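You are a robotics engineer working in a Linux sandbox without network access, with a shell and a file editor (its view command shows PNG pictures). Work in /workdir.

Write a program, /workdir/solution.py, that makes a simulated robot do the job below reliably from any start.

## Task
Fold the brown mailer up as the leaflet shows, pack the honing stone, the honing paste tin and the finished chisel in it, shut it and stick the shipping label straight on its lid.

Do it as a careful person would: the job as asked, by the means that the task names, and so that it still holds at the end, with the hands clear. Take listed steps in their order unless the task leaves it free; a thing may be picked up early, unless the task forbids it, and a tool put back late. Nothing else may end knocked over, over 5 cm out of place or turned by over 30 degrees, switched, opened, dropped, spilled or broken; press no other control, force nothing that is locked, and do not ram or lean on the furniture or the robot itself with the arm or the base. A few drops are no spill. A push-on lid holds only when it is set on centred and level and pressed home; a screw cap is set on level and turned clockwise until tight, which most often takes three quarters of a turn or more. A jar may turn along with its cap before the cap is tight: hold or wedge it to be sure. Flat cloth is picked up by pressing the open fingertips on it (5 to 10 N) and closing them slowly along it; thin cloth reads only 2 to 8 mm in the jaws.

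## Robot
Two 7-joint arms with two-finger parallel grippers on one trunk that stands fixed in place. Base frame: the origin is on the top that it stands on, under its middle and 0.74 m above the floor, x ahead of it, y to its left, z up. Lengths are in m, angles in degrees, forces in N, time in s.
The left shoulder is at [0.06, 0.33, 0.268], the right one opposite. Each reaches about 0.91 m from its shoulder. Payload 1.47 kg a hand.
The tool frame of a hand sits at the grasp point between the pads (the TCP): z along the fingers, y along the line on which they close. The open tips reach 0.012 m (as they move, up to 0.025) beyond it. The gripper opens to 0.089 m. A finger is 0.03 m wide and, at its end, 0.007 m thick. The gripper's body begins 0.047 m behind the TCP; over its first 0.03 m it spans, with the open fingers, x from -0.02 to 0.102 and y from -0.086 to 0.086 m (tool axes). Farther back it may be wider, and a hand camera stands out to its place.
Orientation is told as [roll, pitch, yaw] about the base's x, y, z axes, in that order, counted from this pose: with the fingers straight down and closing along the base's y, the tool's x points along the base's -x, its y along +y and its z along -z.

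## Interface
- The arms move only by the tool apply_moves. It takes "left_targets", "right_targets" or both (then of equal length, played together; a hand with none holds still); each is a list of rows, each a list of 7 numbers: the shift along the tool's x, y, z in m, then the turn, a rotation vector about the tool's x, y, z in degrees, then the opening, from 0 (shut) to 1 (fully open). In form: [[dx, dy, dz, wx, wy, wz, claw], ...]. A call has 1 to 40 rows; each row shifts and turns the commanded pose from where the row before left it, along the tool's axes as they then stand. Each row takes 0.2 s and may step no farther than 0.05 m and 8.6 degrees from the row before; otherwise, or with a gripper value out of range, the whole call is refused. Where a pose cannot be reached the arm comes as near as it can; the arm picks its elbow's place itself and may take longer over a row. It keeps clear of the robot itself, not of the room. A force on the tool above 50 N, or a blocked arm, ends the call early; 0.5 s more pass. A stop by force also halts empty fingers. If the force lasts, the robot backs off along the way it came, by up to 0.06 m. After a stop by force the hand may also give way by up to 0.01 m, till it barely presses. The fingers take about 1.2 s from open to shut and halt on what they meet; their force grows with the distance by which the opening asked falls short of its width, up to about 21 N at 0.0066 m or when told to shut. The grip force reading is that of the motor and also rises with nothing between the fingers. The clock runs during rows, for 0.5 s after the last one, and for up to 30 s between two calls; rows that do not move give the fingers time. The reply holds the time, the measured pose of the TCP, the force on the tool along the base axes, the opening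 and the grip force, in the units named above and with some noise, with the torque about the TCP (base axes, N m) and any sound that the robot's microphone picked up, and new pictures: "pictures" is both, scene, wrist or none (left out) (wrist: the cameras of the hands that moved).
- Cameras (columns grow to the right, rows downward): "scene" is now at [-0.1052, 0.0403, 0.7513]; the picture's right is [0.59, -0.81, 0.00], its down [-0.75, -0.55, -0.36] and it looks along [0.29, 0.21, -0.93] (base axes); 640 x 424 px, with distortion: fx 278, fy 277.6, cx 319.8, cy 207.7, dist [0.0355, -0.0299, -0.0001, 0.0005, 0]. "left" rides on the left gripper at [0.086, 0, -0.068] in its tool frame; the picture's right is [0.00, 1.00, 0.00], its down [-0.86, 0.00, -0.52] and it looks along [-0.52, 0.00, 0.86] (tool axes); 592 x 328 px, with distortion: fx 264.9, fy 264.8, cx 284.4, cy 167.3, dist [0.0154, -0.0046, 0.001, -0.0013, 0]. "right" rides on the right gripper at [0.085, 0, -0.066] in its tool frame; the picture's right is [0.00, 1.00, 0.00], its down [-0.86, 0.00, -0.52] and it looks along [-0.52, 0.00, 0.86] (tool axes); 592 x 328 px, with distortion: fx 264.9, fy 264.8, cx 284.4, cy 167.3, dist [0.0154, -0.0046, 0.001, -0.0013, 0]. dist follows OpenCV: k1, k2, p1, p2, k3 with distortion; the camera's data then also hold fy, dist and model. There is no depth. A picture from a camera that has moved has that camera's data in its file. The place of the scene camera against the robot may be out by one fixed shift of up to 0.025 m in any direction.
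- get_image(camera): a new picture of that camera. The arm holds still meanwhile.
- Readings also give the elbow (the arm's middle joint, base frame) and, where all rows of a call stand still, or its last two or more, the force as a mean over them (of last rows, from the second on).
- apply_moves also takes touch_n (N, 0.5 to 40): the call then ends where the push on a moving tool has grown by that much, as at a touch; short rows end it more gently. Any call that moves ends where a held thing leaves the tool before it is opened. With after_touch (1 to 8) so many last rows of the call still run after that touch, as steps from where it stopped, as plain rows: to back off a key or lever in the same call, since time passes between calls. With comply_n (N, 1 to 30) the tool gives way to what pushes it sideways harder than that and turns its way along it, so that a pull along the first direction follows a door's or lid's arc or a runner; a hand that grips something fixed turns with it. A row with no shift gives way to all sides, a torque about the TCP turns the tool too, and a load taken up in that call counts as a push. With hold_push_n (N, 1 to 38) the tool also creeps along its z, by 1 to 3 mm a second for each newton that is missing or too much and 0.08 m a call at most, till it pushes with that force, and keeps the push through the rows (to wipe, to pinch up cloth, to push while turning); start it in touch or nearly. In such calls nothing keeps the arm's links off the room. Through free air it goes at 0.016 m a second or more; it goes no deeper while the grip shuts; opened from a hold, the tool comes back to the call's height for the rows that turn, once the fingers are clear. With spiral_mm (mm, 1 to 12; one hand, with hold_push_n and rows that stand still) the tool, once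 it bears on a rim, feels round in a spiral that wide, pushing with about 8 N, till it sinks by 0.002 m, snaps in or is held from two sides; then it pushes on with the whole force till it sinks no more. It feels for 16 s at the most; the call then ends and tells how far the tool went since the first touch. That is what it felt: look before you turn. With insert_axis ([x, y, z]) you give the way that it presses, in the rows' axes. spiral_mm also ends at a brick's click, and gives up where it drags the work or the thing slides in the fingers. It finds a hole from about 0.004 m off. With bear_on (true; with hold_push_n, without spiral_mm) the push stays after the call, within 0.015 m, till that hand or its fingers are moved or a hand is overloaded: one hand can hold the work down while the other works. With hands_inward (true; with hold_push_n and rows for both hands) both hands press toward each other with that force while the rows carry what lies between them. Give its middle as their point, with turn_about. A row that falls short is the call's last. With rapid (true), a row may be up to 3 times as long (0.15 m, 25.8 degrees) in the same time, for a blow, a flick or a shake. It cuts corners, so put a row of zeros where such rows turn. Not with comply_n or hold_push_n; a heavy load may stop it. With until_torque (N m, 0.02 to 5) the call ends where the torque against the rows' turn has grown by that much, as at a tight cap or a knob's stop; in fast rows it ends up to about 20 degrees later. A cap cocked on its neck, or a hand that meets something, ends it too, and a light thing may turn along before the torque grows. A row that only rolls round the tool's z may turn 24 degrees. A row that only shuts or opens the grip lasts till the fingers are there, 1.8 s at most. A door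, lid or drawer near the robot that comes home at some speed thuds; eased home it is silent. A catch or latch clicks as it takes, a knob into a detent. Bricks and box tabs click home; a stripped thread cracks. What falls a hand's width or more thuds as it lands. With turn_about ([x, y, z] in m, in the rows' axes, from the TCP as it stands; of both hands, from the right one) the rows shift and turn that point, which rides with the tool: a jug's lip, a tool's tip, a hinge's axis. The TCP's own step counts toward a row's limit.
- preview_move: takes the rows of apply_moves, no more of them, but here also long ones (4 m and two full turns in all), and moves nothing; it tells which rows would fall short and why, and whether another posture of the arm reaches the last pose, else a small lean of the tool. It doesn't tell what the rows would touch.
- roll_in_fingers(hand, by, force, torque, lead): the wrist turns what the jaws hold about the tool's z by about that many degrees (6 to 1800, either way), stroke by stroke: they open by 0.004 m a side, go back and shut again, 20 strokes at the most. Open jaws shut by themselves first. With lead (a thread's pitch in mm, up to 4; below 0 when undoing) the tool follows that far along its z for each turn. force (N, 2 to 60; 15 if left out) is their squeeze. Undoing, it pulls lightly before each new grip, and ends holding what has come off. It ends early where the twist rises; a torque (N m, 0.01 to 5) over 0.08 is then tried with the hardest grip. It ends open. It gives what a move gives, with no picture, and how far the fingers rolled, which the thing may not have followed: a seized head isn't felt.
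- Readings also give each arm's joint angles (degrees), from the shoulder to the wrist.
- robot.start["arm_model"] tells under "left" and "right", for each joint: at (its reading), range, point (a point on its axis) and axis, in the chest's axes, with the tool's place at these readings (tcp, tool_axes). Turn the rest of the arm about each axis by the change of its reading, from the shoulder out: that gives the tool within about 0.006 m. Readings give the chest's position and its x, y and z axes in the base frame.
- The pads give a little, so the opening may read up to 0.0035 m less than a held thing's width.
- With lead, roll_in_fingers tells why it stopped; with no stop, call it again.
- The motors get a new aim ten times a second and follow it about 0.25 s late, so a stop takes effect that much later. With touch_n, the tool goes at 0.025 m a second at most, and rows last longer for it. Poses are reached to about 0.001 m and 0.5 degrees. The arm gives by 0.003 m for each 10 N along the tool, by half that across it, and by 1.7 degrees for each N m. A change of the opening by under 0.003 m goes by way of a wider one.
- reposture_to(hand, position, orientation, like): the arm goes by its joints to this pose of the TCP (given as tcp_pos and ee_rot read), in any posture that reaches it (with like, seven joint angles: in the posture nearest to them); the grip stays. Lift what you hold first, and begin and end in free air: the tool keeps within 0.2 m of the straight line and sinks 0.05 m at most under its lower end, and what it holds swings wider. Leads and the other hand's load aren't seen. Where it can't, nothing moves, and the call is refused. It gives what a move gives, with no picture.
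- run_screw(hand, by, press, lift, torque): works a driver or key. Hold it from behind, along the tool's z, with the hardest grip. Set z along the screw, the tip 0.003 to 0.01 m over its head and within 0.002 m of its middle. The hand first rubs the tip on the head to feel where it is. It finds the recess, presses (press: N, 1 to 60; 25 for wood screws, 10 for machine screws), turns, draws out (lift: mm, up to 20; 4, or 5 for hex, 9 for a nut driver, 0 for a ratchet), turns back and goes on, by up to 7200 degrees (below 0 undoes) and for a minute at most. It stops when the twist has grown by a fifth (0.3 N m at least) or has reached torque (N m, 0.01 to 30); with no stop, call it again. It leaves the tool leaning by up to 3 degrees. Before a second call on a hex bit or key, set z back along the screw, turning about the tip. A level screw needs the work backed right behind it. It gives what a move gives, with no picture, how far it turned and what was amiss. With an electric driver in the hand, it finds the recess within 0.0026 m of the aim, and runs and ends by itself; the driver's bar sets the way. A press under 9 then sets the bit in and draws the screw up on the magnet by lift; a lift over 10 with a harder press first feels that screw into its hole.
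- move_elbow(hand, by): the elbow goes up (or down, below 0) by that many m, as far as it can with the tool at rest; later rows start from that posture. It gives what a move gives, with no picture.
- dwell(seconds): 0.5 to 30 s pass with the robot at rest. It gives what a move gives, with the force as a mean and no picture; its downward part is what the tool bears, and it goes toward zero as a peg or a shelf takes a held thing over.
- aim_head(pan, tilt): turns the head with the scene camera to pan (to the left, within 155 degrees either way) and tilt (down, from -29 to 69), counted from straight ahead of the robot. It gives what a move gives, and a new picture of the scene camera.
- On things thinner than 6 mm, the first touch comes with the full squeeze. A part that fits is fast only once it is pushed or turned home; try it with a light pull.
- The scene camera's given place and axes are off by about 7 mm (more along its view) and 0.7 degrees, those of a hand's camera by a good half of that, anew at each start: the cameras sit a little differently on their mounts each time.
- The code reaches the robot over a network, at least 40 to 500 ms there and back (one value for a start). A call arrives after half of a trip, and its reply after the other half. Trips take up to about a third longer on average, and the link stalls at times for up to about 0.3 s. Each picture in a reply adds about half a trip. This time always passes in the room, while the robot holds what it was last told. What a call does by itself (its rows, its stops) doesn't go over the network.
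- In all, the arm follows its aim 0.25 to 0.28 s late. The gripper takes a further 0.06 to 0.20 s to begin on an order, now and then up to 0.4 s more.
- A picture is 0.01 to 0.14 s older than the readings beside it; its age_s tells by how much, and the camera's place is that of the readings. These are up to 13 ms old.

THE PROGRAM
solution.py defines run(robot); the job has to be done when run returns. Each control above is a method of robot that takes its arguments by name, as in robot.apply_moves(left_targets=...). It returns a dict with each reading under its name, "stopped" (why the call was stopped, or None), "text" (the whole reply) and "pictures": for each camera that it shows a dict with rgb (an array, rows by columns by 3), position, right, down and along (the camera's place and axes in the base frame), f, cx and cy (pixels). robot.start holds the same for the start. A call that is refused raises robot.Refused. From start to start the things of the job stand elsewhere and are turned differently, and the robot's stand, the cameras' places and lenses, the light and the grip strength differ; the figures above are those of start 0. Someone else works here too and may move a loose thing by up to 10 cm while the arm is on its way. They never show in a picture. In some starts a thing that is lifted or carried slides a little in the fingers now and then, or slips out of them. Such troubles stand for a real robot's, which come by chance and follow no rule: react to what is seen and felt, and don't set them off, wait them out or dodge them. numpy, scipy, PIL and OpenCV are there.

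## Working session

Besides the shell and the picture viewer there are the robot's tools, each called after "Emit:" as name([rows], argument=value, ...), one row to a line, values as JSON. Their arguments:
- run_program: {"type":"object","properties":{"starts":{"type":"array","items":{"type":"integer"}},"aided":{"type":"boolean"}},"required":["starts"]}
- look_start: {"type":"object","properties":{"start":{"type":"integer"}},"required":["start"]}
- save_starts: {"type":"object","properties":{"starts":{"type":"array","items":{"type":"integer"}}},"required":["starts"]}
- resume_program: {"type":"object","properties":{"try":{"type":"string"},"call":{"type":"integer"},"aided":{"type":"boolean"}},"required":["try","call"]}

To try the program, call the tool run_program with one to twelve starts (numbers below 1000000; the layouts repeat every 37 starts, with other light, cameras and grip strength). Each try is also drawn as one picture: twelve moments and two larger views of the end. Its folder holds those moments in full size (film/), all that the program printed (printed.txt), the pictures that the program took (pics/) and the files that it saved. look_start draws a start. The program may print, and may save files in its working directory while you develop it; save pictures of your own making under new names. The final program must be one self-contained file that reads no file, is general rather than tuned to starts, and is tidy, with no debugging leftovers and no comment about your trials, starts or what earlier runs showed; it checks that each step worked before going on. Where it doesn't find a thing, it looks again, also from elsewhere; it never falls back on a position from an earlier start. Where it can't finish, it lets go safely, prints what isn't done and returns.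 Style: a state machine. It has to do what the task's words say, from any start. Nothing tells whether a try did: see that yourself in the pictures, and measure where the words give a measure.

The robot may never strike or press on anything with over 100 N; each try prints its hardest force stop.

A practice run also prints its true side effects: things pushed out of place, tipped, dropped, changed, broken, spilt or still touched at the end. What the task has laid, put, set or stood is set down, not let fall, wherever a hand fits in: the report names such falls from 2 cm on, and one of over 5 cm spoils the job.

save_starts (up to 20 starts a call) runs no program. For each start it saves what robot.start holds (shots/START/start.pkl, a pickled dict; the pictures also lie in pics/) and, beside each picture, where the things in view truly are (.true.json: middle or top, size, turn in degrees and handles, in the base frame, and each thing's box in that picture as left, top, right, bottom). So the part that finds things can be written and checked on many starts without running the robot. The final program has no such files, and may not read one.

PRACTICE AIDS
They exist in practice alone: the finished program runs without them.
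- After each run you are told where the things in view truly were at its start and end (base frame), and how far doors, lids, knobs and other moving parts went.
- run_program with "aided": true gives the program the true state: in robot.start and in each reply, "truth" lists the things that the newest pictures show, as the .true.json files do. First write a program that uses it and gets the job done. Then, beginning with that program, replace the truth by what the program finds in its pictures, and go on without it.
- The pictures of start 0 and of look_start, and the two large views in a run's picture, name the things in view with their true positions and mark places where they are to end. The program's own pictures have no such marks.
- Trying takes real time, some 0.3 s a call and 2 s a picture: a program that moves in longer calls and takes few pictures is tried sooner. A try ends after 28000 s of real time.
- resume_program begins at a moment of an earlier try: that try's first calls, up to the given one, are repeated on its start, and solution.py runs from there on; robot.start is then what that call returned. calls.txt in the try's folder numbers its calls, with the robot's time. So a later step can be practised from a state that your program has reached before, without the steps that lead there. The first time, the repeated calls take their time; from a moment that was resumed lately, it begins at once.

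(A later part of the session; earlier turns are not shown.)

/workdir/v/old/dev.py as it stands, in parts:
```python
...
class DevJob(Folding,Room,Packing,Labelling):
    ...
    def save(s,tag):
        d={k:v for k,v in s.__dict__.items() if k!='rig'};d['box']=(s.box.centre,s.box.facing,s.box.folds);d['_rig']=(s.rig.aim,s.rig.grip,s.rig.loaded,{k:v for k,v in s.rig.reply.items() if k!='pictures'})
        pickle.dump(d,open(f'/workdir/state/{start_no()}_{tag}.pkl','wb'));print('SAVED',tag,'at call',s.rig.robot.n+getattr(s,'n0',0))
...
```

```bash
cd /workdir; ls runs/086_start3348 | head; cat runs/086_start3348/printed.txt | cut -c1-200; grep -n -i "stop" runs/086_start3348/calls.txt | tail -20 | cut -c1-200; ls runs/086_start3348/pics/*.png | wc -l; cat src/g_pack.py
```

```text
calls.txt
film
film.png
pics
printed.txt
solution.py
trouble: a move ended early: stopped in row 5 (right hand): the force on the tool passed its limit at 50 N (the readings are from after the stop); the commanded pose is now the measured one
trouble: a move ended early: stopped in row 2 (right hand): the force on the tool passed its limit at 52 N (the readings are from after the stop); the commanded pose is now the measured one
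trouble: a move ended early: stopped in row 2 (right hand): the force on the tool passed its limit at 50 N (the readings are from after the stop); the commanded pose is now the measured one
trouble: a move ended early: stopped in row 2 (right hand): the force on the tool passed its limit at 50 N (the readings are from after the stop); the commanded pose is now the measured one
trouble: a move ended early: stopped in row 2 (right hand): the force on the tool passed its limit at 50 N (the readings are from after the stop); the commanded pose is now the measured one
trouble: a move ended early: stopped in row 2 (right hand): the force on the tool passed its limit at 50 N (the readings are from after the stop); the commanded pose is now the measured one
257


# ---------------------------------------------------------------- packing and shutting

SIZES = {STONE: (0.1, 0.028, 0.017), TIN: (0.051, 0.051, 0.018), CHISEL: (0.17, 0.024, 0.02)}
BERTHS = {STONE: (0.004, -0.044), TIN: (-0.031, 0.032), CHISEL: (0.008, 0.0)}       # where their middles are set down
HANDLE = 0.025                      # from the chisel's middle back to where its handle is held
LEANS = 0, 15, -15, 28, -30, -45    # of a hand that only shifts an item
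TIP_HEIGHT = 0.007                  # of the fingertips over the foot of what they hold


class Item:
    """One of the things to pack: the middle of its foot, and the heading of its length (the chisel's blade)."""

    def __init__(self, name, centre, facing):
        self.name, self.centre, self.facing = name, vec(*centre), facing
        self.along, (self.length, self.width, self.height) = level(facing), SIZES[name]
        self.held_at = self.centre - HANDLE * self.along * (name == CHISEL)

    def points(self):
        rim = [self.width / 2 * level(a) for a in range(0, 360, 45)] if self.name == TIN else [
            x * self.length * self.along + y * self.width * np.cross(UP, self.along)
            for x in np.linspace(-0.5, 0.5, 9) for y in (-0.5, 0.5)]
        return self.centre + rim + self.height * UP

    def grip(self, camera, lean, spare=0.0):
        """A hand on it, with its camera toward that heading and leaning that way."""
        tip = self.held_at - 0.008 * sin(lean) * level(camera) + max(TIP_HEIGHT, 0.004 + 0.015 * sin(abs(lean))) * UP
        place, axes, snug = tip_at(tip, tool_axes(level(camera), level(camera), lean), self.width / SPAN)
        return place, axes, snug + spare

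    def touch(self, ahead, camera, toward, lean):
        """Shut fingers that bear on its top, that far ahead of where it is held, leaning toward that heading."""
        axes = tool_axes(level(camera), level(toward), lean)
        corners = block(-0.015, 0.015, 0.005, tip_reach(0), tip_reach(0)) @ axes.T
        lowest = corners[corners[:, 2] < corners[:, 2].min() + 0.001].mean(0)
        return self.held_at + ahead * self.along + self.height * UP - lowest, axes, 0.0

    def slid(self, by):
        return Item(self.name, self.centre + by, self.facing)

    def swing_to(self, moved_item):
        """The turn that tells this item from itself after a small move."""
        return 0.0 if self.name == TIN else wrap(moved_item.facing - self.facing, 180 if self.name == STONE else 360)

    def cameras(self):
        return range(0, 360, 30) if self.name == TIN else (self.facing, self.facing + 180)


def crossing(hand, item):
    """The cost of reaching over to the other arm's side."""
    return 0.7 * max(0, -side_of(hand) * item.centre[1])


def berthed(box, name, facing):
    return Item(name, box.at(*BERTHS[name], CARD), box.facing + facing)


class Packing:
    """Puts the three things into the tray and shuts the lid."""

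    def grip_costs(self, hand, waypoints, name, others=()):
        """How awkward each of these grips on that item is, among the rest."""
        about = self.rig.surroundings(self.feeder_points(), column(*SHOULDER[other(hand)][:2], 0.12, 0.45), *others)
        costs = np.min([self.awkwardness(hand, waypoints, about, 0.01, swivel)[0] + 0.002 * abs(swivel) for swivel in (0, 25, -25)], 0)
        rest = spatial.cKDTree(np.vstack([TRUNK] + [item.points() for item in self.items.values() if item.name != name]))
        fingers = hand_points(waypoints[0][2])[::3]
        return costs + 10 * barred(waypoints) + [40 * max(0, 0.005 - rest.query(place + fingers @ axes.T)[0].min()) for place, axes, _ in waypoints]

    def patience(self):
        """The most that a grip may cost; it grows from try to try."""
        return 0.5 + 0.3 * self.try_number

    def plan_packing(self, item):
        """The ways to take an item straight to its berth, the best first: cost, hand, both grips and the berth."""
        box, lean, options = self.box, 10 * (item.name == TIN), []
        for camera in item.cameras():
            for facing in (90, -90) if item.name == STONE else (90,):
                goal = berthed(box, item.name, facing)
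                laid = box.facing if item.name == TIN else goal.facing + camera - item.facing
                options.append((item.grip(camera, lean, 0.28), goal.grip(laid, lean, 0.1), goal))
        plans = []
        for hand in HANDS:
            costs = self.grip_costs(hand, [option[0] for option in options], item.name, [box.points()])
            costs += self.awkwardness(hand, [option[1] for option in options], spatial.cKDTree(TRUNK), 0.004)[0]
            plans += [(cost + crossing(hand, item), hand, *option) for cost, option in zip(costs, options)]
        return sorted((plan for plan in plans if plan[0] < self.patience()), key=lambda plan: plan[0])

    def plan_shifting(self, item):
        """The same for taking it to a place where it is out of the way and easy to take up again."""
        options = [(camera, lean) for camera in item.cameras() for lean in LEANS]
        depots, trunk, plans = self.depots(item), self.rig.surroundings(), []
        if not depots:
            raise Failed("there is no free place for the " + item.name)
        again = np.min([self.awkwardness(hand, [depot.grip(depot.facing + way, 0, 0.28) for depot in depots], trunk, 0.02)[0]
                        + [crossing(hand, depot) for depot in depots] for hand in HANDS for way in (0, 180)], axis=0)
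        for hand in HANDS:
            costs = self.grip_costs(hand, [item.grip(*option, 0.28) for option in options], item.name, [self.standing_points()])
            print('GRIP', item.name, hand, costs.min().round(2))  #DEBUG
            fit = np.flatnonzero(costs < self.patience())
            costs += [0.004 * abs(lean) + crossing(hand, item) for _, lean in options]
            for choice in fit[np.argsort(costs[fit])][:2]:
                camera, lean = options[choice]
                laid = [depot.grip(depot.facing + camera - item.facing, lean, 0.15) for depot in depots]
                total = costs[choice] + again + self.awkwardness(hand, laid, trunk, 0.02)[0]
                total += [0.3 * np.linalg.norm(depot.centre - item.centre) + crossing(hand, depot) for depot in depots]
                plans.append((total.min(), hand, item.grip(camera, lean, 0.28), laid[total.argmin()], depots[total.argmin()]))
        return sorted(plans, key=lambda plan: plan[0])

    def free_slides(self, item):
        """The shifts by which an item can slide over the table without coming up against anything."""
        rest = spatial.cKDTree(np.vstack([TRUNK, self.feeder_points(), self.box.points()]
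                                         + [thing.points() for thing in self.items.values() if thing.name != item.name])[:, :2])
        slides = np.array([length * level(way) for way in range(0, 360, 20) for length in (0.04, 0.07, 0.1)])
        points = np.array([[item.slid(part * by).points()[:, :2] for part in np.linspace(0, 1, 7)] for by in slides])
        gaps = rest.query(points)[0].min(-1)
        beyond = np.concatenate([(0, self.table[1]) - points, points - self.table[::2]], -1).max(2)
        return slides[(gaps.min(1) > min(gaps[0, 0] - 0.002, 0.015)) & (beyond[:, -1] <= np.maximum(beyond[0, 0], -0.01)).all(1)]

    def plan_drawing(self, item):
        """The ways to slide an item to where it can be gripped, the best first: cost, hand, its touch and the shift."""
        slides, standing, plans = self.free_slides(item), [self.standing_points()], []
        if not len(slides):
            return []
        grips = [item.slid(by).grip(camera, lean, 0.4) for by in slides for camera in item.cameras() for lean in LEANS]
        after = np.min([self.grip_costs(hand, grips, item.name, standing) + crossing(hand, item) for hand in HANDS], 0)
        by = slides[(after.reshape(len(slides), -1).min(1) + np.linalg.norm(slides, axis=1)).argmin()]
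        options = [(ahead, camera, toward, lean) for ahead in ((0,) if item.name == TIN else (0, 0.018, -0.038))
                   for camera in range(0, 360, 45) for toward in range(0, 360, 30) for lean in (15, 30, 42)]
        for hand in HANDS:
            costs = np.max([self.grip_costs(hand, [item.slid(part * by).touch(*option) for option in options], item.name, standing)
                            for part in (0, 0.5, 1)], 0)
            costs += [5 * abs(ahead) + 0.004 * lean + crossing(hand, item) for ahead, _, _, lean in options]
            plans += [(costs[choice], hand, item.touch(*options[choice]), by) for choice in np.argsort(costs)[:2]]
        return sorted((plan for plan in plans if plan[0] < 1 + self.patience()), key=lambda plan: plan[0])

    def hover(self, plans):
        """Brings a hand over an item by the first of these plans that has a free way, and gives that plan."""
        for plan in plans[:4]:
            _, hand, grip, *_ = plan
            self.stand_by(other(hand))
            try:
                self.reach(hand, "air", [moved(grip, 0.045 * UP), grip], back=0.03)
                return plan
            except NoWay:
                continue
        raise NoWay("no hand gets at an item")

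    def aim_at(self, name, planner):
        """Brings a hand right over an item, following it if it is moved meanwhile. Gives the plan, fitted to what is seen."""
        hidden = False
        for _ in range(6):
            if name not in self.items:
                break
            item = self.items[name]
            _, hand, waypoint, *rest = self.hover(planner(item))
            hidden = not hidden and not self.find(name, hand)       # one that shows only from afar is next taken by that
            if hidden or name not in self.items:
                continue
            seen = self.items[name]
            if np.linalg.norm(seen.centre - item.centre) < 0.015 and abs(item.swing_to(seen)) < 12:
                waypoint = turned(moved(waypoint, seen.centre - item.centre), seen.centre, turn(UP, item.swing_to(seen)))
                self.rig.move(hand, [moved(waypoint, 0.024 * UP)])
                return hand, waypoint, *rest
        raise Failed("the " + name + " could not be reached")

    def take(self, name, planner):
        """Takes an item up. Gives the hand, and where hand and item are to go."""
        rig = self.rig
        for _ in range(3):
            hand, (place, axes, grip), laid, goal = self.aim_at(name, planner)
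            item = self.items[name]
            if not rig.move(hand, [(place,)], step=0.005, touch_n=4):
                self.engage(hand, "air", grip, 0.05)
                rig.set_grip(hand, 0)
                if 0.012 < rig.width(hand) < item.width + 0.007:
                    self.engage(hand, name, grip, 0.05)
                    rig.load[hand] = (item.points() - item.height / 2 * UP - place) @ axes
                    self.taken = (place, axes, grip), self.items.pop(name)
                    self.note_obstacles()
                    rig.shift(hand, 0.035 * UP, carrying=True)
                    return hand, laid, goal
            self.let_go(hand)
            self.find(name, hand)
        raise Failed("the " + name + " could not be taken up")

    def draw_out(self, name):
        """Slides an item out of a place where the jaws have no room, with a fingertip that presses on it."""
        hand, _, by = self.aim_at(name, self.plan_drawing)
        if not self.rig.shift(hand, -0.034 * UP, step=0.005, touch_n=4):
            raise Failed("the " + name + " was not felt under the fingertip")
        self.rig.push(hand, STILL * 2 + [(self.rig.aim[hand][0] + by,)], -UP, 9, step=0.008)
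        self.items[name] = self.items[name].slid(by)
        self.rig.shift(hand, 0.045 * UP)
        self.find(name, hand)

    def lower(self, hand, height):
        """Lowers what a hand carries toward that height of the TCP. Tells how far above it something stopped it."""
        rig = self.rig
        for _ in range(2):
            left = rig.aim[hand][0][2] - height
            if left > 0.004:
                rig.shift(hand, -(left + 0.004) * UP, step=0.005, touch_n=4, carrying=True)
        return rig.pose(hand)[0][2] - height

    def set_down(self, hand, waypoint, goal):
        """From right above: sets the item down at goal, allowing for how it has slid in the fingers."""
        rig, (place, axes, grip), ((taken_at, taken_axes, _), item) = self.rig, waypoint, self.taken
        shift, _, seen = self.slip(item.name, hand, (item.centre - taken_at) @ taken_axes, taken_axes.T @ turn(UP, item.facing), self.snap(hand))
        if seen and abs(shift[0]) > 0.004:
            rig.shift(hand, -(axes @ shift) * vec(1, 1, 0), carrying=True)
        above = rig.aim[hand]
        if self.lower(hand, place[2]) > 0.025:
            rig.move(hand, [above], carrying=True)
            raise Failed("the " + item.name + " met something on its way down")
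        rig.set_grip(hand, grip)
        rig.load[hand] = np.zeros((0, 3))
        self.engage(hand, "air", back=0.02)
        self.items[goal.name] = goal
        rig.shift(hand, 0.04 * UP, step=0.02)

    def put_back(self, hand):
        """Sets what a hand still carries down where it came from, or else right below."""
        waypoint, item = self.taken
        if self.rig.width(hand) > 0.01:
            try:
                self.go(hand, (waypoint[0] + 0.035 * UP, waypoint[1], 0), [waypoint], carrying=True)
                self.set_down(hand, waypoint, item)
            except Failed:
                if self.rig.width(hand) > 0.01 and self.holds(hand, item.name):
                    self.lower(hand, waypoint[0][2])

    def shift_aside(self, name):
        try:
            hand, laid, goal = self.take(name, self.plan_shifting)
        except NoWay:
            return self.draw_out(name)
        self.go(hand, (laid[0] + 0.035 * UP, laid[1], 0), [laid], carrying=True)
        self.set_down(hand, laid, goal)
        return self.find(name, hand)

    def pack(self, name):
        rig = self.rig
        self.bring("finish")
        self.stand_by(*self.busy)
        try:
            hand, (place, axes, grip), goal = self.take(name, self.plan_packing)
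        except NoWay:
            return self.shift_aside(name)
        forward = (0.04 - BERTHS[name][0]) * self.box.x
        self.go(hand, (place + forward + 0.085 * UP, axes, 0), [(place,)], carrying=True)
        rig.move(hand, [(place + 0.08 * UP,)], step=0.03, carrying=True)
        self.set_down(hand, (place, axes, grip), goal)
        rig.move(hand, [(place + forward + 0.08 * UP,)])
        self.find(name, hand)
        return self.look()

    def push_stone_back(self):
        """Makes room for the chisel."""
        rig, box = self.rig, self.box
        hand = next(iter(self.busy), near_hand(box.centre[1]))
        y, axes = self.packed[STONE][1] + 0.004, tool_axes(box.x)
        self.stand_by(other(hand))
        self.reach(hand, "air", [tip_at(box.at(x, y, z), axes, 0.3) for x, z in ((0.039, 0.09), (-0.014, 0.01))], back=0.02)
        rig.move(hand, [tip_at(box.at(0.039, y, 0.03), axes, 0.3)])
        rig.move(hand, [tip_at(box.at(x, y, 0.01), axes, 0.3) for x in (0.039, -0.014)], step=0.012)
        rig.move(hand, [tip_at(box.at(x, y, z), axes, 0.3) for x, z in ((-0.005, 0.012), (0.035, 0.09))])
        self.find(STONE, hand)

    def shut(self):
        """One fingertip leads the tuck down behind the front wall; the other comes to bear on the lid and takes it home."""
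        if self.box.folds["lid"] < 20:
            self.bring("finish")
        rig, side = self.rig, self.places["finish"][1]
        hand, stop = near_hand(side), near_hand(-side)
        self.stand_by(hand, stop)
        box = self.look()
        way = lowering_path(box, side)
        self.reach(hand, "tuck", [*way, on_lid(box, side, 0, 12, 0.65)])
        rig.move(hand, way, step=0.025)
        lowered = {"back": 86, "lid": max(38, box.folds["lid"] + 12), "tuck": 76}
        box = self.look(lowered)
        self.reach(stop, "back wall", [backstop(box, -side, 0.02), backstop(box, -side, 0)], back=0.08)
        self.engage(hand, "tuck")
        rig.move(stop, [backstop(box, -side, 0)], step=0.006)
        box = self.look()
        for spare in (0.004, 0.007, 0.01):
            way = entering_path(box.folded(lowered), side, spare)
            rig.move(hand, way[1 if spare < 0.005 else 8:11], step=0.02)
            if not rig.move(hand, way[11:], step=0.01, touch_n=8):
                break
        else:
            rig.move(hand, way[10::-1] + lowering_path(box, side)[:1], step=0.02)
            raise Failed("the tuck met the front wall")
        rig.move(hand, [on_lid(box, side, *at) for at in keyframes([(20, 28, 0.47), (18, 18, 0.65), (10, 14, 0.65)], 7)], step=0.01)
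        rig.move(hand, [on_lid(box, side, -4, 12, 0.65)], step=0.004, touch_n=14)
        self.let_go(hand)
        rig.move(stop, [backstop(box, -side, 0.015)])
        self.box = box.folded(SHUT)
        self.stand_by(stop, hand)
        self.look({name: SHUT[name] for name in ("back", "lid", "tuck")})
```

View /workdir/runs/086_start3348/film.png

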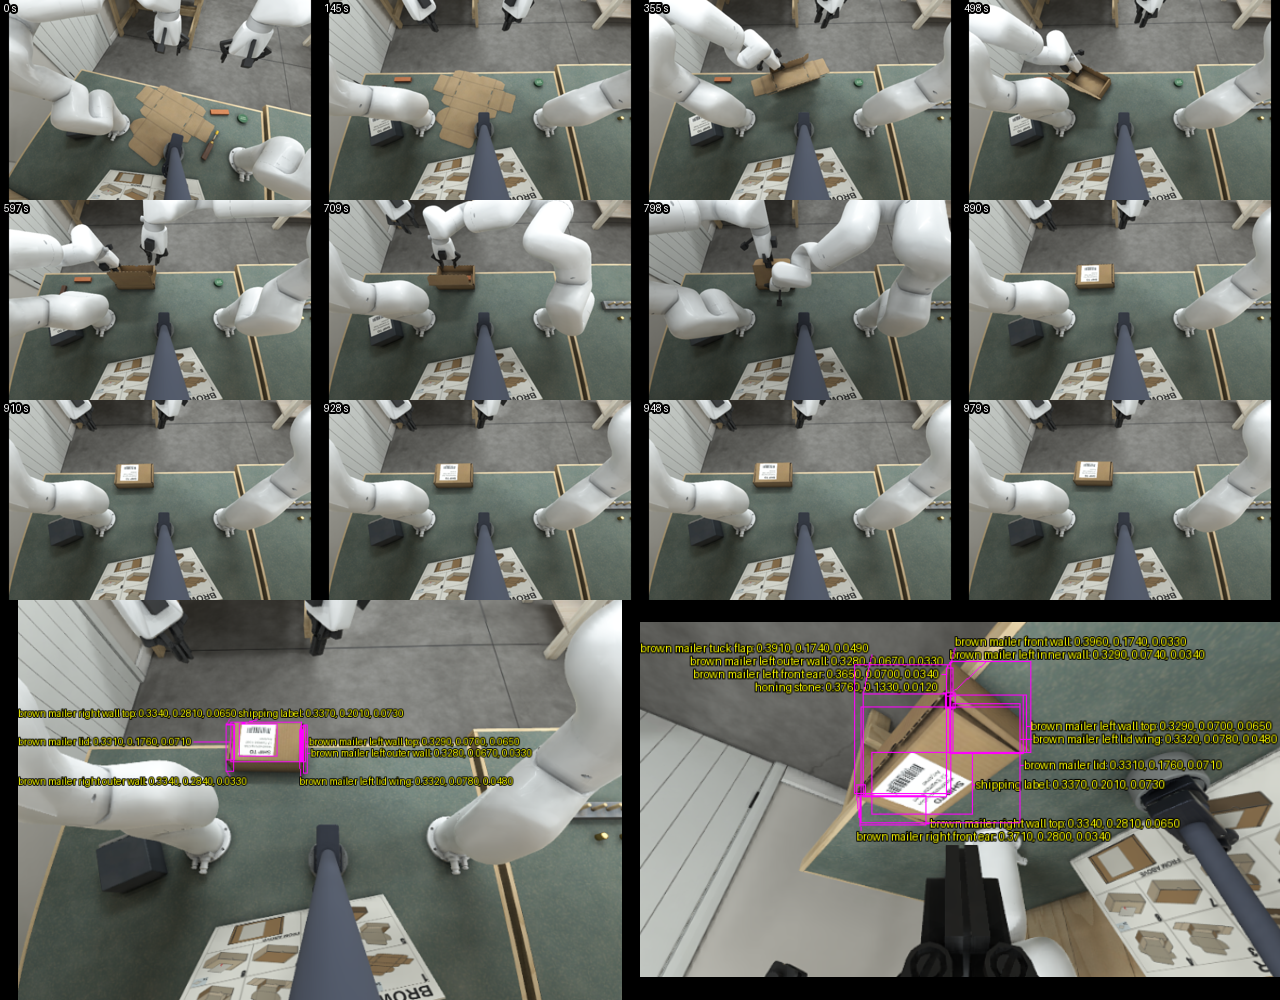

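```bash
cd /workdir; head -3 runs/086_start3348/calls.txt | cut -c1-200; awk '$0~/get_image/' runs/086_start3348/calls.txt | awk '{print}' | sed -n 140,215p | cut -c1-60 | paste - - - | head -30; ls runs/086_start3348/pics/*.png | sed -n 140,225p | xargs -n1 basename | tr '\n' ' '
```

```text
1 1.3 s aim_head
2 4.7 s reposture_to
3 8.1 s reposture_to
402 579.7 s get_image	403 579.9 s get_image	411 596.5 s get_image
412 596.8 s get_image	413 597.0 s get_image	422 615.2 s get_image
423 615.5 s get_image	424 615.7 s get_image	425 616.6 s get_image
426 616.8 s get_image	427 617.0 s get_image	437 630.4 s get_image
438 630.6 s get_image	439 630.8 s get_image	450 652.7 s get_image
451 652.9 s get_image	452 653.1 s get_image	455 657.7 s get_image
464 669.9 s get_image	469 677.8 s get_image	470 678.0 s get_image
471 678.2 s get_image	472 678.5 s get_image	477 687.4 s get_image
487 700.6 s get_image	492 708.3 s get_image	493 708.5 s get_image
494 708.7 s get_image	495 709.0 s get_image	502 717.8 s get_image
510 726.7 s get_image	511 726.9 s get_image	512 727.2 s get_image
513 728.0 s get_image	514 728.2 s get_image	515 728.5 s get_image
520 736.4 s get_image	521 736.6 s get_image	522 736.9 s get_image
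524 739.4 s get_image	525 739.6 s get_image	526 739.8 s get_image
532 748.6 s get_image	541 760.4 s get_image	547 768.2 s get_image
548 768.5 s get_image	549 768.7 s get_image	550 768.9 s get_image
553 773.3 s get_image	554 773.5 s get_image	555 773.8 s get_image
559 781.9 s get_image	560 782.1 s get_image	561 782.4 s get_image
569 797.6 s get_image	570 797.8 s get_image	571 798.0 s get_image
583 820.4 s get_image	584 820.6 s get_image	585 820.9 s get_image
587 824.5 s get_image	595 840.6 s get_image	596 840.8 s get_image
597 841.0 s get_image	600 845.2 s get_image	601 845.4 s get_image
615 871.1 s get_image	616 871.4 s get_image	617 871.6 s get_image
618 872.0 s get_image	619 872.2 s get_image	620 872.4 s get_image
634 890.1 s get_image	635 890.3 s get_image	636 890.5 s get_image
637 890.9 s get_image		
419_scene.png 420_left.png 421_right.png 430_scene.png 431_left.png 432_right.png 440_scene.png 441_left.png 442_right.png 451_scene.png 452_left.png 453_right.png 454_scene.png 455_left.png 456_right.png 466_scene.png 467_left.png 468_right.png 479_scene.png 480_left.png 481_right.png 484_left.png 493_left.png 498_left.png 499_scene.png 500_left.png 501_right.png 506_right.png 516_right.png 521_right.png 522_scene.png 523_left.png 524_right.png 531_right.png 539_scene.png 540_left.png 541_right.png 542_scene.png 543_left.png 544_right.png 549_scene.png 550_left.png 551_right.png 553_scene.png 554_left.png 555_right.png 561_left.png 570_left.png 576_left.png 577_scene.png 578_left.png 579_right.png 582_scene.png 583_left.png 584_right.png 588_scene.png 589_left.png 590_right.png 598_scene.png 599_left.png 600_right.png 612_scene.png 613_left.png 614_right.png 616_left.png 624_scene.png 625_left.png 626_right.png 629_scene.png 630_right.png 644_scene.png 645_left.png 646_right.png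 647_scene.png 648_left.png 649_right.png 663_scene.png 664_left.png 665_right.png 666_scene.png 667_left.png 668_right.png 669_scene.png 670_left.png 671_right.png 685_scene.png 
```

```bash
cd /workdir; cat > tools/sheet.py <<'E'
import sys,glob
from PIL import Image,ImageDraw
run=sys.argv[1];W=420;H=236;n=len(sys.argv)-2;c=3
S=Image.new('RGB',(W*c,H*((n+c-1)//c)))
for i,k in enumerate(sys.argv[2:]):
    f=glob.glob(f'/workdir/runs/{run}/pics/{k}_*.png')[0];im=Image.open(f).convert('RGB');im.thumbnail((W,H));ImageDraw.Draw(im).text((3,3),f.split('/')[-1],fill=(255,255,0));S.paste(im,(W*(i%c),H*(i//c)))
S.save('/workdir/v/a.png')
E
python tools/sheet.py 086_start3348 493 498 516 521 531 540 541 561 570 576 578 579; sed -n 464,552p runs/086_start3348/calls.txt | grep -v get_image | cut -c1-70 | paste - - - | head -40
```

```text
465 674.3 s apply_moves	466 675.5 s apply_moves	467 676.6 s apply_moves
468 677.6 s apply_moves	473 679.8 s apply_moves	474 682.4 s reposture_to
475 685.0 s reposture_to	476 687.2 s apply_moves	478 688.3 s apply_moves
479 690.0 s apply_moves	480 691.9 s apply_moves	481 692.8 s apply_moves
482 694.4 s reposture_to	483 696.6 s reposture_to	484 698.0 s reposture_to
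485 699.2 s apply_moves	486 700.5 s apply_moves	488 704.9 s apply_moves
489 705.9 s apply_moves	490 707.0 s apply_moves	491 708.1 s apply_moves
496 710.3 s apply_moves	497 711.7 s reposture_to	498 713.3 s apply_moves
499 714.4 s apply_moves	500 716.4 s apply_moves	501 717.7 s apply_moves
503 718.7 s apply_moves	504 719.7 s reposture_to	505 720.8 s apply_moves
506 721.8 s apply_moves	507 723.4 s apply_moves	508 724.3 s apply_moves
509 726.5 s reposture_to	516 730.7 s reposture_to	517 732.3 s apply_moves
518 734.6 s apply_moves	519 736.3 s apply_moves	523 739.2 s apply_moves
527 741.6 s apply_moves	528 742.7 s apply_moves	529 744.5 s reposture_to
530 747.0 s reposture_to	531 748.4 s apply_moves	533 749.6 s apply_moves
534 751.2 s apply_moves	535 752.6 s apply_moves	536 753.5 s apply_moves
537 755.9 s reposture_to	538 758.2 s reposture_to	539 759.2 s apply_moves
540 760.2 s apply_moves	542 764.1 s apply_moves	543 765.2 s apply_moves
544 766.2 s apply_moves	545 767.2 s apply_moves	546 768.1 s apply_moves
551 770.4 s apply_moves	552 773.2 s reposture_to	
```

View /workdir/v/a.png

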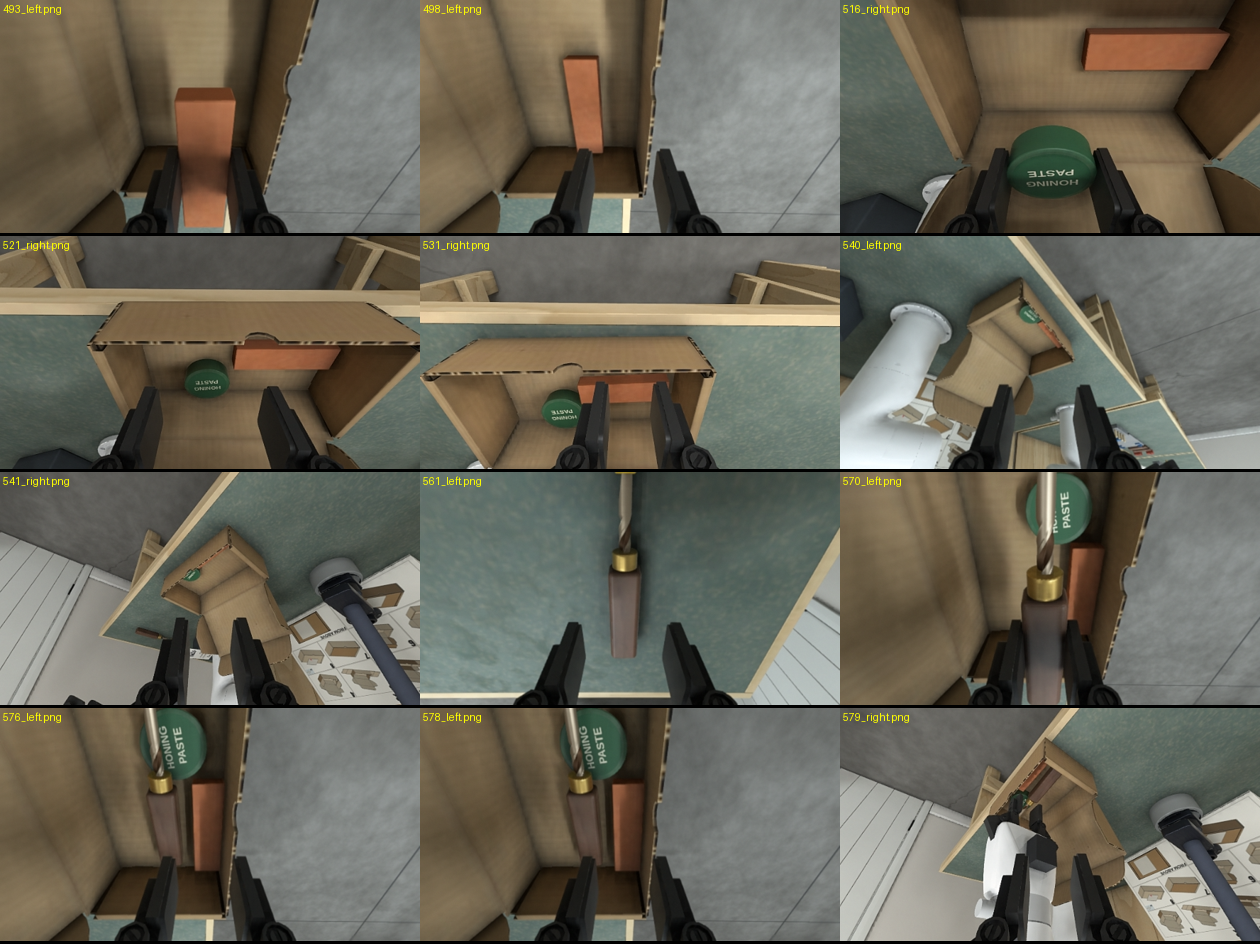

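```bash
cd /workdir; cp /tmp/driver.py solution.py
cat src/d_handling.py; sed -n 175,292p src/ac_rig.py
```

```text
# ---------------------------------------------------------------- holding and letting go

class Handling:
    """Keeps track of what each hand is at, so that it can always get away."""

    def engage(self, hand, kind, opening=None, back=0.06):
        self.busy.pop(hand, None)
        self.busy[hand] = (kind, opening, back)

    def holds(self, hand, kind):
        return hand in self.busy and self.busy[hand][0] == kind

    def let_go(self, *hands):
        for hand in hands:
            if hand in self.busy:
                _, opening, back = self.busy.pop(hand)
                if opening is not None:
                    self.rig.set_grip(hand, opening)
                self.rig.load[hand] = np.zeros((0, 3))
                self.rig.withdraw(hand, back)

    def stand_by(self, *hands):
        """Takes hands out of the way, to where their cameras watch the mailer."""
        for hand in hands:
            self.let_go(hand)
            if not self.places:
                self.go(hand, parked(hand))
                continue
            centre = self.box.centre
            post = view(vec(max(centre[0], 0.3) - 0.02, centre[1], 0.1), 52 * side_of(hand), 0.39, 52)
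            if np.linalg.norm(post[0] - self.rig.aim[hand][0]) > 0.04:
                try:
                    self.note_obstacles()
                    self.rig.travel(hand, post)
                except NoWay:
                    self.go(hand, parked(hand))

    def go(self, hand, waypoint, then=(), carrying=False):
        """Takes a hand through free air; the other one makes way if it must and can."""
        self.note_obstacles()
        with contextlib.suppress(NoWay):
            return self.rig.travel(hand, waypoint, then, carrying)
        if other(hand) not in self.busy:
            with contextlib.suppress(NoWay):
                self.rig.travel(other(hand), parked(other(hand)))
                return self.rig.travel(hand, waypoint, then, carrying)
        return self.rig.travel(hand, waypoint, then, carrying, TIGHT_MARGINS)

    def reach(self, hand, kind, way, opening=None, back=0.06):
        """Brings a hand to the start of the way on which it is to work on something."""
        self.let_go(hand)
        self.go(hand, way[0], way[1:])
        self.engage(hand, kind, opening, back)

    def grasp(self, hand, kind, way, opening=0.3):
        """Takes hold of the card at the start of that way, coming along the fingers."""
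        self.reach(hand, kind, [backed(way[0], 0.04), *way], opening, 0.07)
        if self.rig.move(hand, way[:1], touch_n=9):
            raise Failed("a finger landed on the " + kind)
        self.rig.set_grip(hand, 0)
        if self.rig.width(hand) < 0.0015:
            raise Failed("the " + kind + " was not caught")

    def hold_down(self, hand, kind, waypoint, force, bias=0.0):
        if not self.holds(hand, kind):
            self.reach(hand, kind, [moved(waypoint, 0.018 * UP), waypoint], back=0.05)
            self.rig.press(hand, force, bias)

    def carry(self, hand, goal):
        """Slides the mailer over the table to goal, by the grip that this hand has on it."""
        way = carrying_path(self.rig.aim[hand], self.box, goal)
        self.rig.move(hand, [moved(pose, 0.0025 * UP) for pose in way] + way[-1:], step=0.02, swing=4)
        self.box = self.box.moved(goal.centre, goal.facing)
        self.look()

    def astray(self, stage, strict=False):
        """Whether the mailer is off the place where that stage of the work has room; a second try is strict."""
        goal, slack = self.places[stage][0], 0.35 if strict or self.try_number > 1 else 1
        return np.linalg.norm(goal.centre - self.box.centre) > 0.02 * slack or abs(goal.facing - self.box.facing) > 5 * slack

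    def bring(self, stage, side=None):
        """Sees that the mailer stands at the place for that stage; with side, that hand ends holding its front wall."""
        goal, box = self.places[stage][0], self.box
        if side is None and not self.astray(stage):
            return
        grips = [hand for hand in HANDS if self.holds(hand, "front wall") or (side is None and self.holds(hand, "side wall"))]
        hand = near_hand(side) if side else grips[0] if grips else min(HANDS, key=lambda hand: self.awkwardness(
            hand, carrying_path(holding(box, side_of(hand)), box, goal), self.rig.surroundings(self.feeder_points()), 0.02)[0].max())
        if hand not in grips:
            if not self.holds(other(hand), "flat side"):
                self.stand_by(other(hand))
            self.let_go(hand)
            box = self.look()
            angle = FRONT_HELD if box.folds["front"] > 78 else box.folds["front"]
            self.grasp(hand, "front wall", carrying_path(holding(box, side_of(hand), angle, 0.4), box, goal), 0.4)
        self.stand_by(other(hand))
        if hand not in grips:
            self.look()
        if self.astray(stage):
            self.carry(hand, goal)
                places, axes = self.arms[hand].chain(np.linspace(self.joints(hand), posture, 16)[1:-1])[:2]
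                self.move(hand, [*zip(places, axes), pose], carrying=carrying)
                return
            self.loaded.discard(hand)
            self.aim[hand] = self.pose(hand) if reason else pose
            if not reason:
                return
            if carrying or "held thing left" not in reason:
                break
        raise Failed("a move ended early: " + reason)

    def postures_for(self, hand, goal, then):
        """The postures in which the arm can take a pose and the waypoints after it; the roomiest first."""
        arm, swivels = self.arms[hand], vec(0, 25, -25, 50, -50)
        joints, off = arm.natural(np.tile(goal[0], (5, 1)), np.tile(goal[1], (5, 1, 1)), swivels)
        postures, reached = arm.follow(joints, [goal] + rows_of(goal, then, 0.06, 15))
        gaps = np.array([self.gaps(hand, row[1:], goal[2]).min(0) for row in postures])
        room = np.minimum(gaps - MARGINS, 0.02)[:, [0, 2, 3]].sum(1) - 0.0001 * np.abs(swivels)
        fit = reached.all(1) & (off < 0.003) & (gaps >= LEAST_GAPS + 0.004).all(1)
        self.why = fit.sum(), reached.all(1).sum(), gaps[room.argmax()].round(3), self.gaps(hand, postures[room.argmax(), 1:], goal[2]).argmin(0)  #DEBUG
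        return [postures[k, 1] for k in np.argsort(-room) if fit[k]][:2]

    def clear_of(self, hand, posture, pose):
        """The nearest pose above or behind this one in which the hand has room all round, and its posture."""
        options = []
        for direction in (UP, -pose[1][:, 2], unit(UP + 2 * side_of(hand) * EY)):
            poses = [pose] + [(pose[0] + by * direction, *pose[1:]) for by in np.arange(0.015, 0.22, 0.015)]
            (postures,), (reached,) = self.arms[hand].follow(posture[None], poses)
            gaps = np.minimum(*(self.gaps(hand, postures[1:], grip) for grip in (pose[2], self.grip[hand])))
            fit = np.logical_and.accumulate(reached & (gaps >= np.minimum(gaps[0] - 0.002, LEAST_GAPS + 0.004)).all(1))
            room = np.where(fit, np.minimum(gaps - MARGINS, 0.005) @ vec(0.5, 1, 0.5, 0) - 0.0004 * np.arange(len(gaps)), -1)
            end = room.argmax()
            options.append((room[end] + 3 * gaps[:end + 1, 1].min(), poses[end], postures[end + 1]))
        return max(options, key=lambda option: option[0])[1:]

    def way_between(self, hand, first, last, margins, bound=np.inf):
        """Postures from first to last, with room for the arm on the straight way from each to the next, and with the
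        hand no farther ahead than bound; or None. Trees of such ways are grown from both ends till they meet."""
        arm, ends = self.arms[hand], np.array([first, last])
        end_places, end_gaps = arm.chain(ends)[0], self.gaps(hand, ends, self.grip[hand])

        def farthest(a, b):
            """How far the arm gets on the way from a to b."""
            postures = np.linspace(a, b, int(np.abs(b - a) @ JOINT_WEIGHTS) + 3)
            places = arm.chain(postures)[0]
            away = 0.15 * np.linalg.norm(places[:, None] - end_places, axis=2)
            needed = np.minimum(margins, (end_gaps - 0.005 + away[..., None]).min(1))
            free = (self.gaps(hand, postures, self.grip[hand]) >= needed).all(1)
            free &= places[:, 0] < max(bound, end_places[:, 0].max() + 0.01)
            return b if free.all() else postures[max(0, free.argmin() - 3)]

        def grow(tree, toward):
            branch = tree[np.linalg.norm((np.array([way[-1] for way in tree]) - toward) * JOINT_WEIGHTS, axis=1).argmin()]
            end = farthest(branch[-1], toward)
            if np.abs(end - branch[-1]).max() < 0.05 and end is not toward:
                return branch
            tree.append(branch + [end])
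            return tree[-1]

        if farthest(first, last) is last:
            return [first, last]
        trees = [[first]], [[last]]
        for number, posture in enumerate(arm.sample(ends, 400)):
            way = grow(trees[number % 2], posture)
            rest = grow(trees[1 - number % 2], way[-1])
            if rest[-1] is way[-1]:
                way = (way + rest[-2::-1])[::-1 if number % 2 else 1]
                for at in range(len(way)):
                    seen = (k for k in range(len(way) - 1, at + 1, -1) if farthest(way[at], way[k]) is way[k])
                    del way[at + 1:next(seen, at + 1)]
                return way
        return None

    def lift_elbow(self, hand):
        """Brings up an elbow that has sunk to one side, while the hand stays."""
        arm, (position, axes) = self.arms[hand], self.pose(hand)
        postures = np.vstack([self.joints(hand), arm.natural(position[None], axes[None])[0]])
        sunk = np.diff(arm.chain(postures)[2][:, 3, 2])[0]
        gaps = self.gaps(hand, postures, self.grip[hand])
        if sunk > 0.008 and (gaps[1] > np.minimum(gaps[0], MARGINS) - 0.002).all():
            self.call("move_elbow", hand=hand, by=float(sunk))

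    def gaps(self, hand, postures, grip):
        """For each posture, as in MARGINS: the arm's distance from the other one, the hand's and the arm's from what
        stands about, and its ease."""
        arm = self.arms[hand]
        centres, radii = balls = arm.balls(postures, grip)
        places, axes = arm.chain(postures)[:2]
        centres = np.concatenate([places[:, None] + self.load[hand] @ axes.transpose(0, 2, 1), centres], 1)
        radii, split = np.r_[np.full(len(self.load[hand]), 0.015), radii], len(self.load[hand]) + HAND_BALLS
        about = self.obstacles.query(centres[:, :-UPPER_ARM_BALLS], distance_upper_bound=0.15)[0]
        about = np.minimum(about, centres[:, :-UPPER_ARM_BALLS, 2]) - radii[:-UPPER_ARM_BALLS]
        hard = self.hard.query(balls[0][:, :HAND_BALLS], distance_upper_bound=0.15)[0] - balls[1][:HAND_BALLS] - 0.008
        return np.stack([balls_gap((centres, radii), self.balls(other(hand))), about[:, :split].min(1),
                         np.c_[about[:, split:], hard].min(1), arm.ease(postures, balls, self.edge)], 1)

    def surroundings(self, *point_sets):
        return spatial.cKDTree(np.vstack([TRUNK, LEAFLET + self.edge * EX, *point_sets]))

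    def keep_off(self, *point_sets, hard=np.zeros((0, 3))):
        """Notes what stands about. A hand at its work may touch these, but not the hard one."""
        self.obstacles, self.hard = self.surroundings(*point_sets), spatial.cKDTree(hard)

    def push(self, hand, waypoints, direction, force, **options):
        """Runs waypoints while the hand keeps up a force along direction."""
        axis = [float(v) for v in self.aim[hand][1].T @ unit(direction)]
        return self.move(hand, waypoints, hold_push_n=force, insert_axis=axis, **options)

    def press(self, hand, force, bias=0.0):
        """From just above a surface: down to the touch, then a push that lasts while the other hand works.
        The arm pushes askew at first; that is taken out, but for the sideways force bias."""
        if not self.shift(hand, -0.03 * UP, touch_n=4, step=0.005):
            raise Failed("nothing was felt under the holding hand")
        self.push(hand, STILL * 3, -UP, force / 2, bear_on=True)
        for ahead, wanted in ((1.7, 0), (1, bias), (1, bias)):
            askew = ahead * self.force(hand) * vec(1, 1, 0) + wanted
            if ahead > 1 or np.linalg.norm(askew) > 2:
                self.push(hand, [(self.aim[hand][0] + 0.00055 * part * askew,) for part in (0.5, 1, 1)], -UP, force, bear_on=True)
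```

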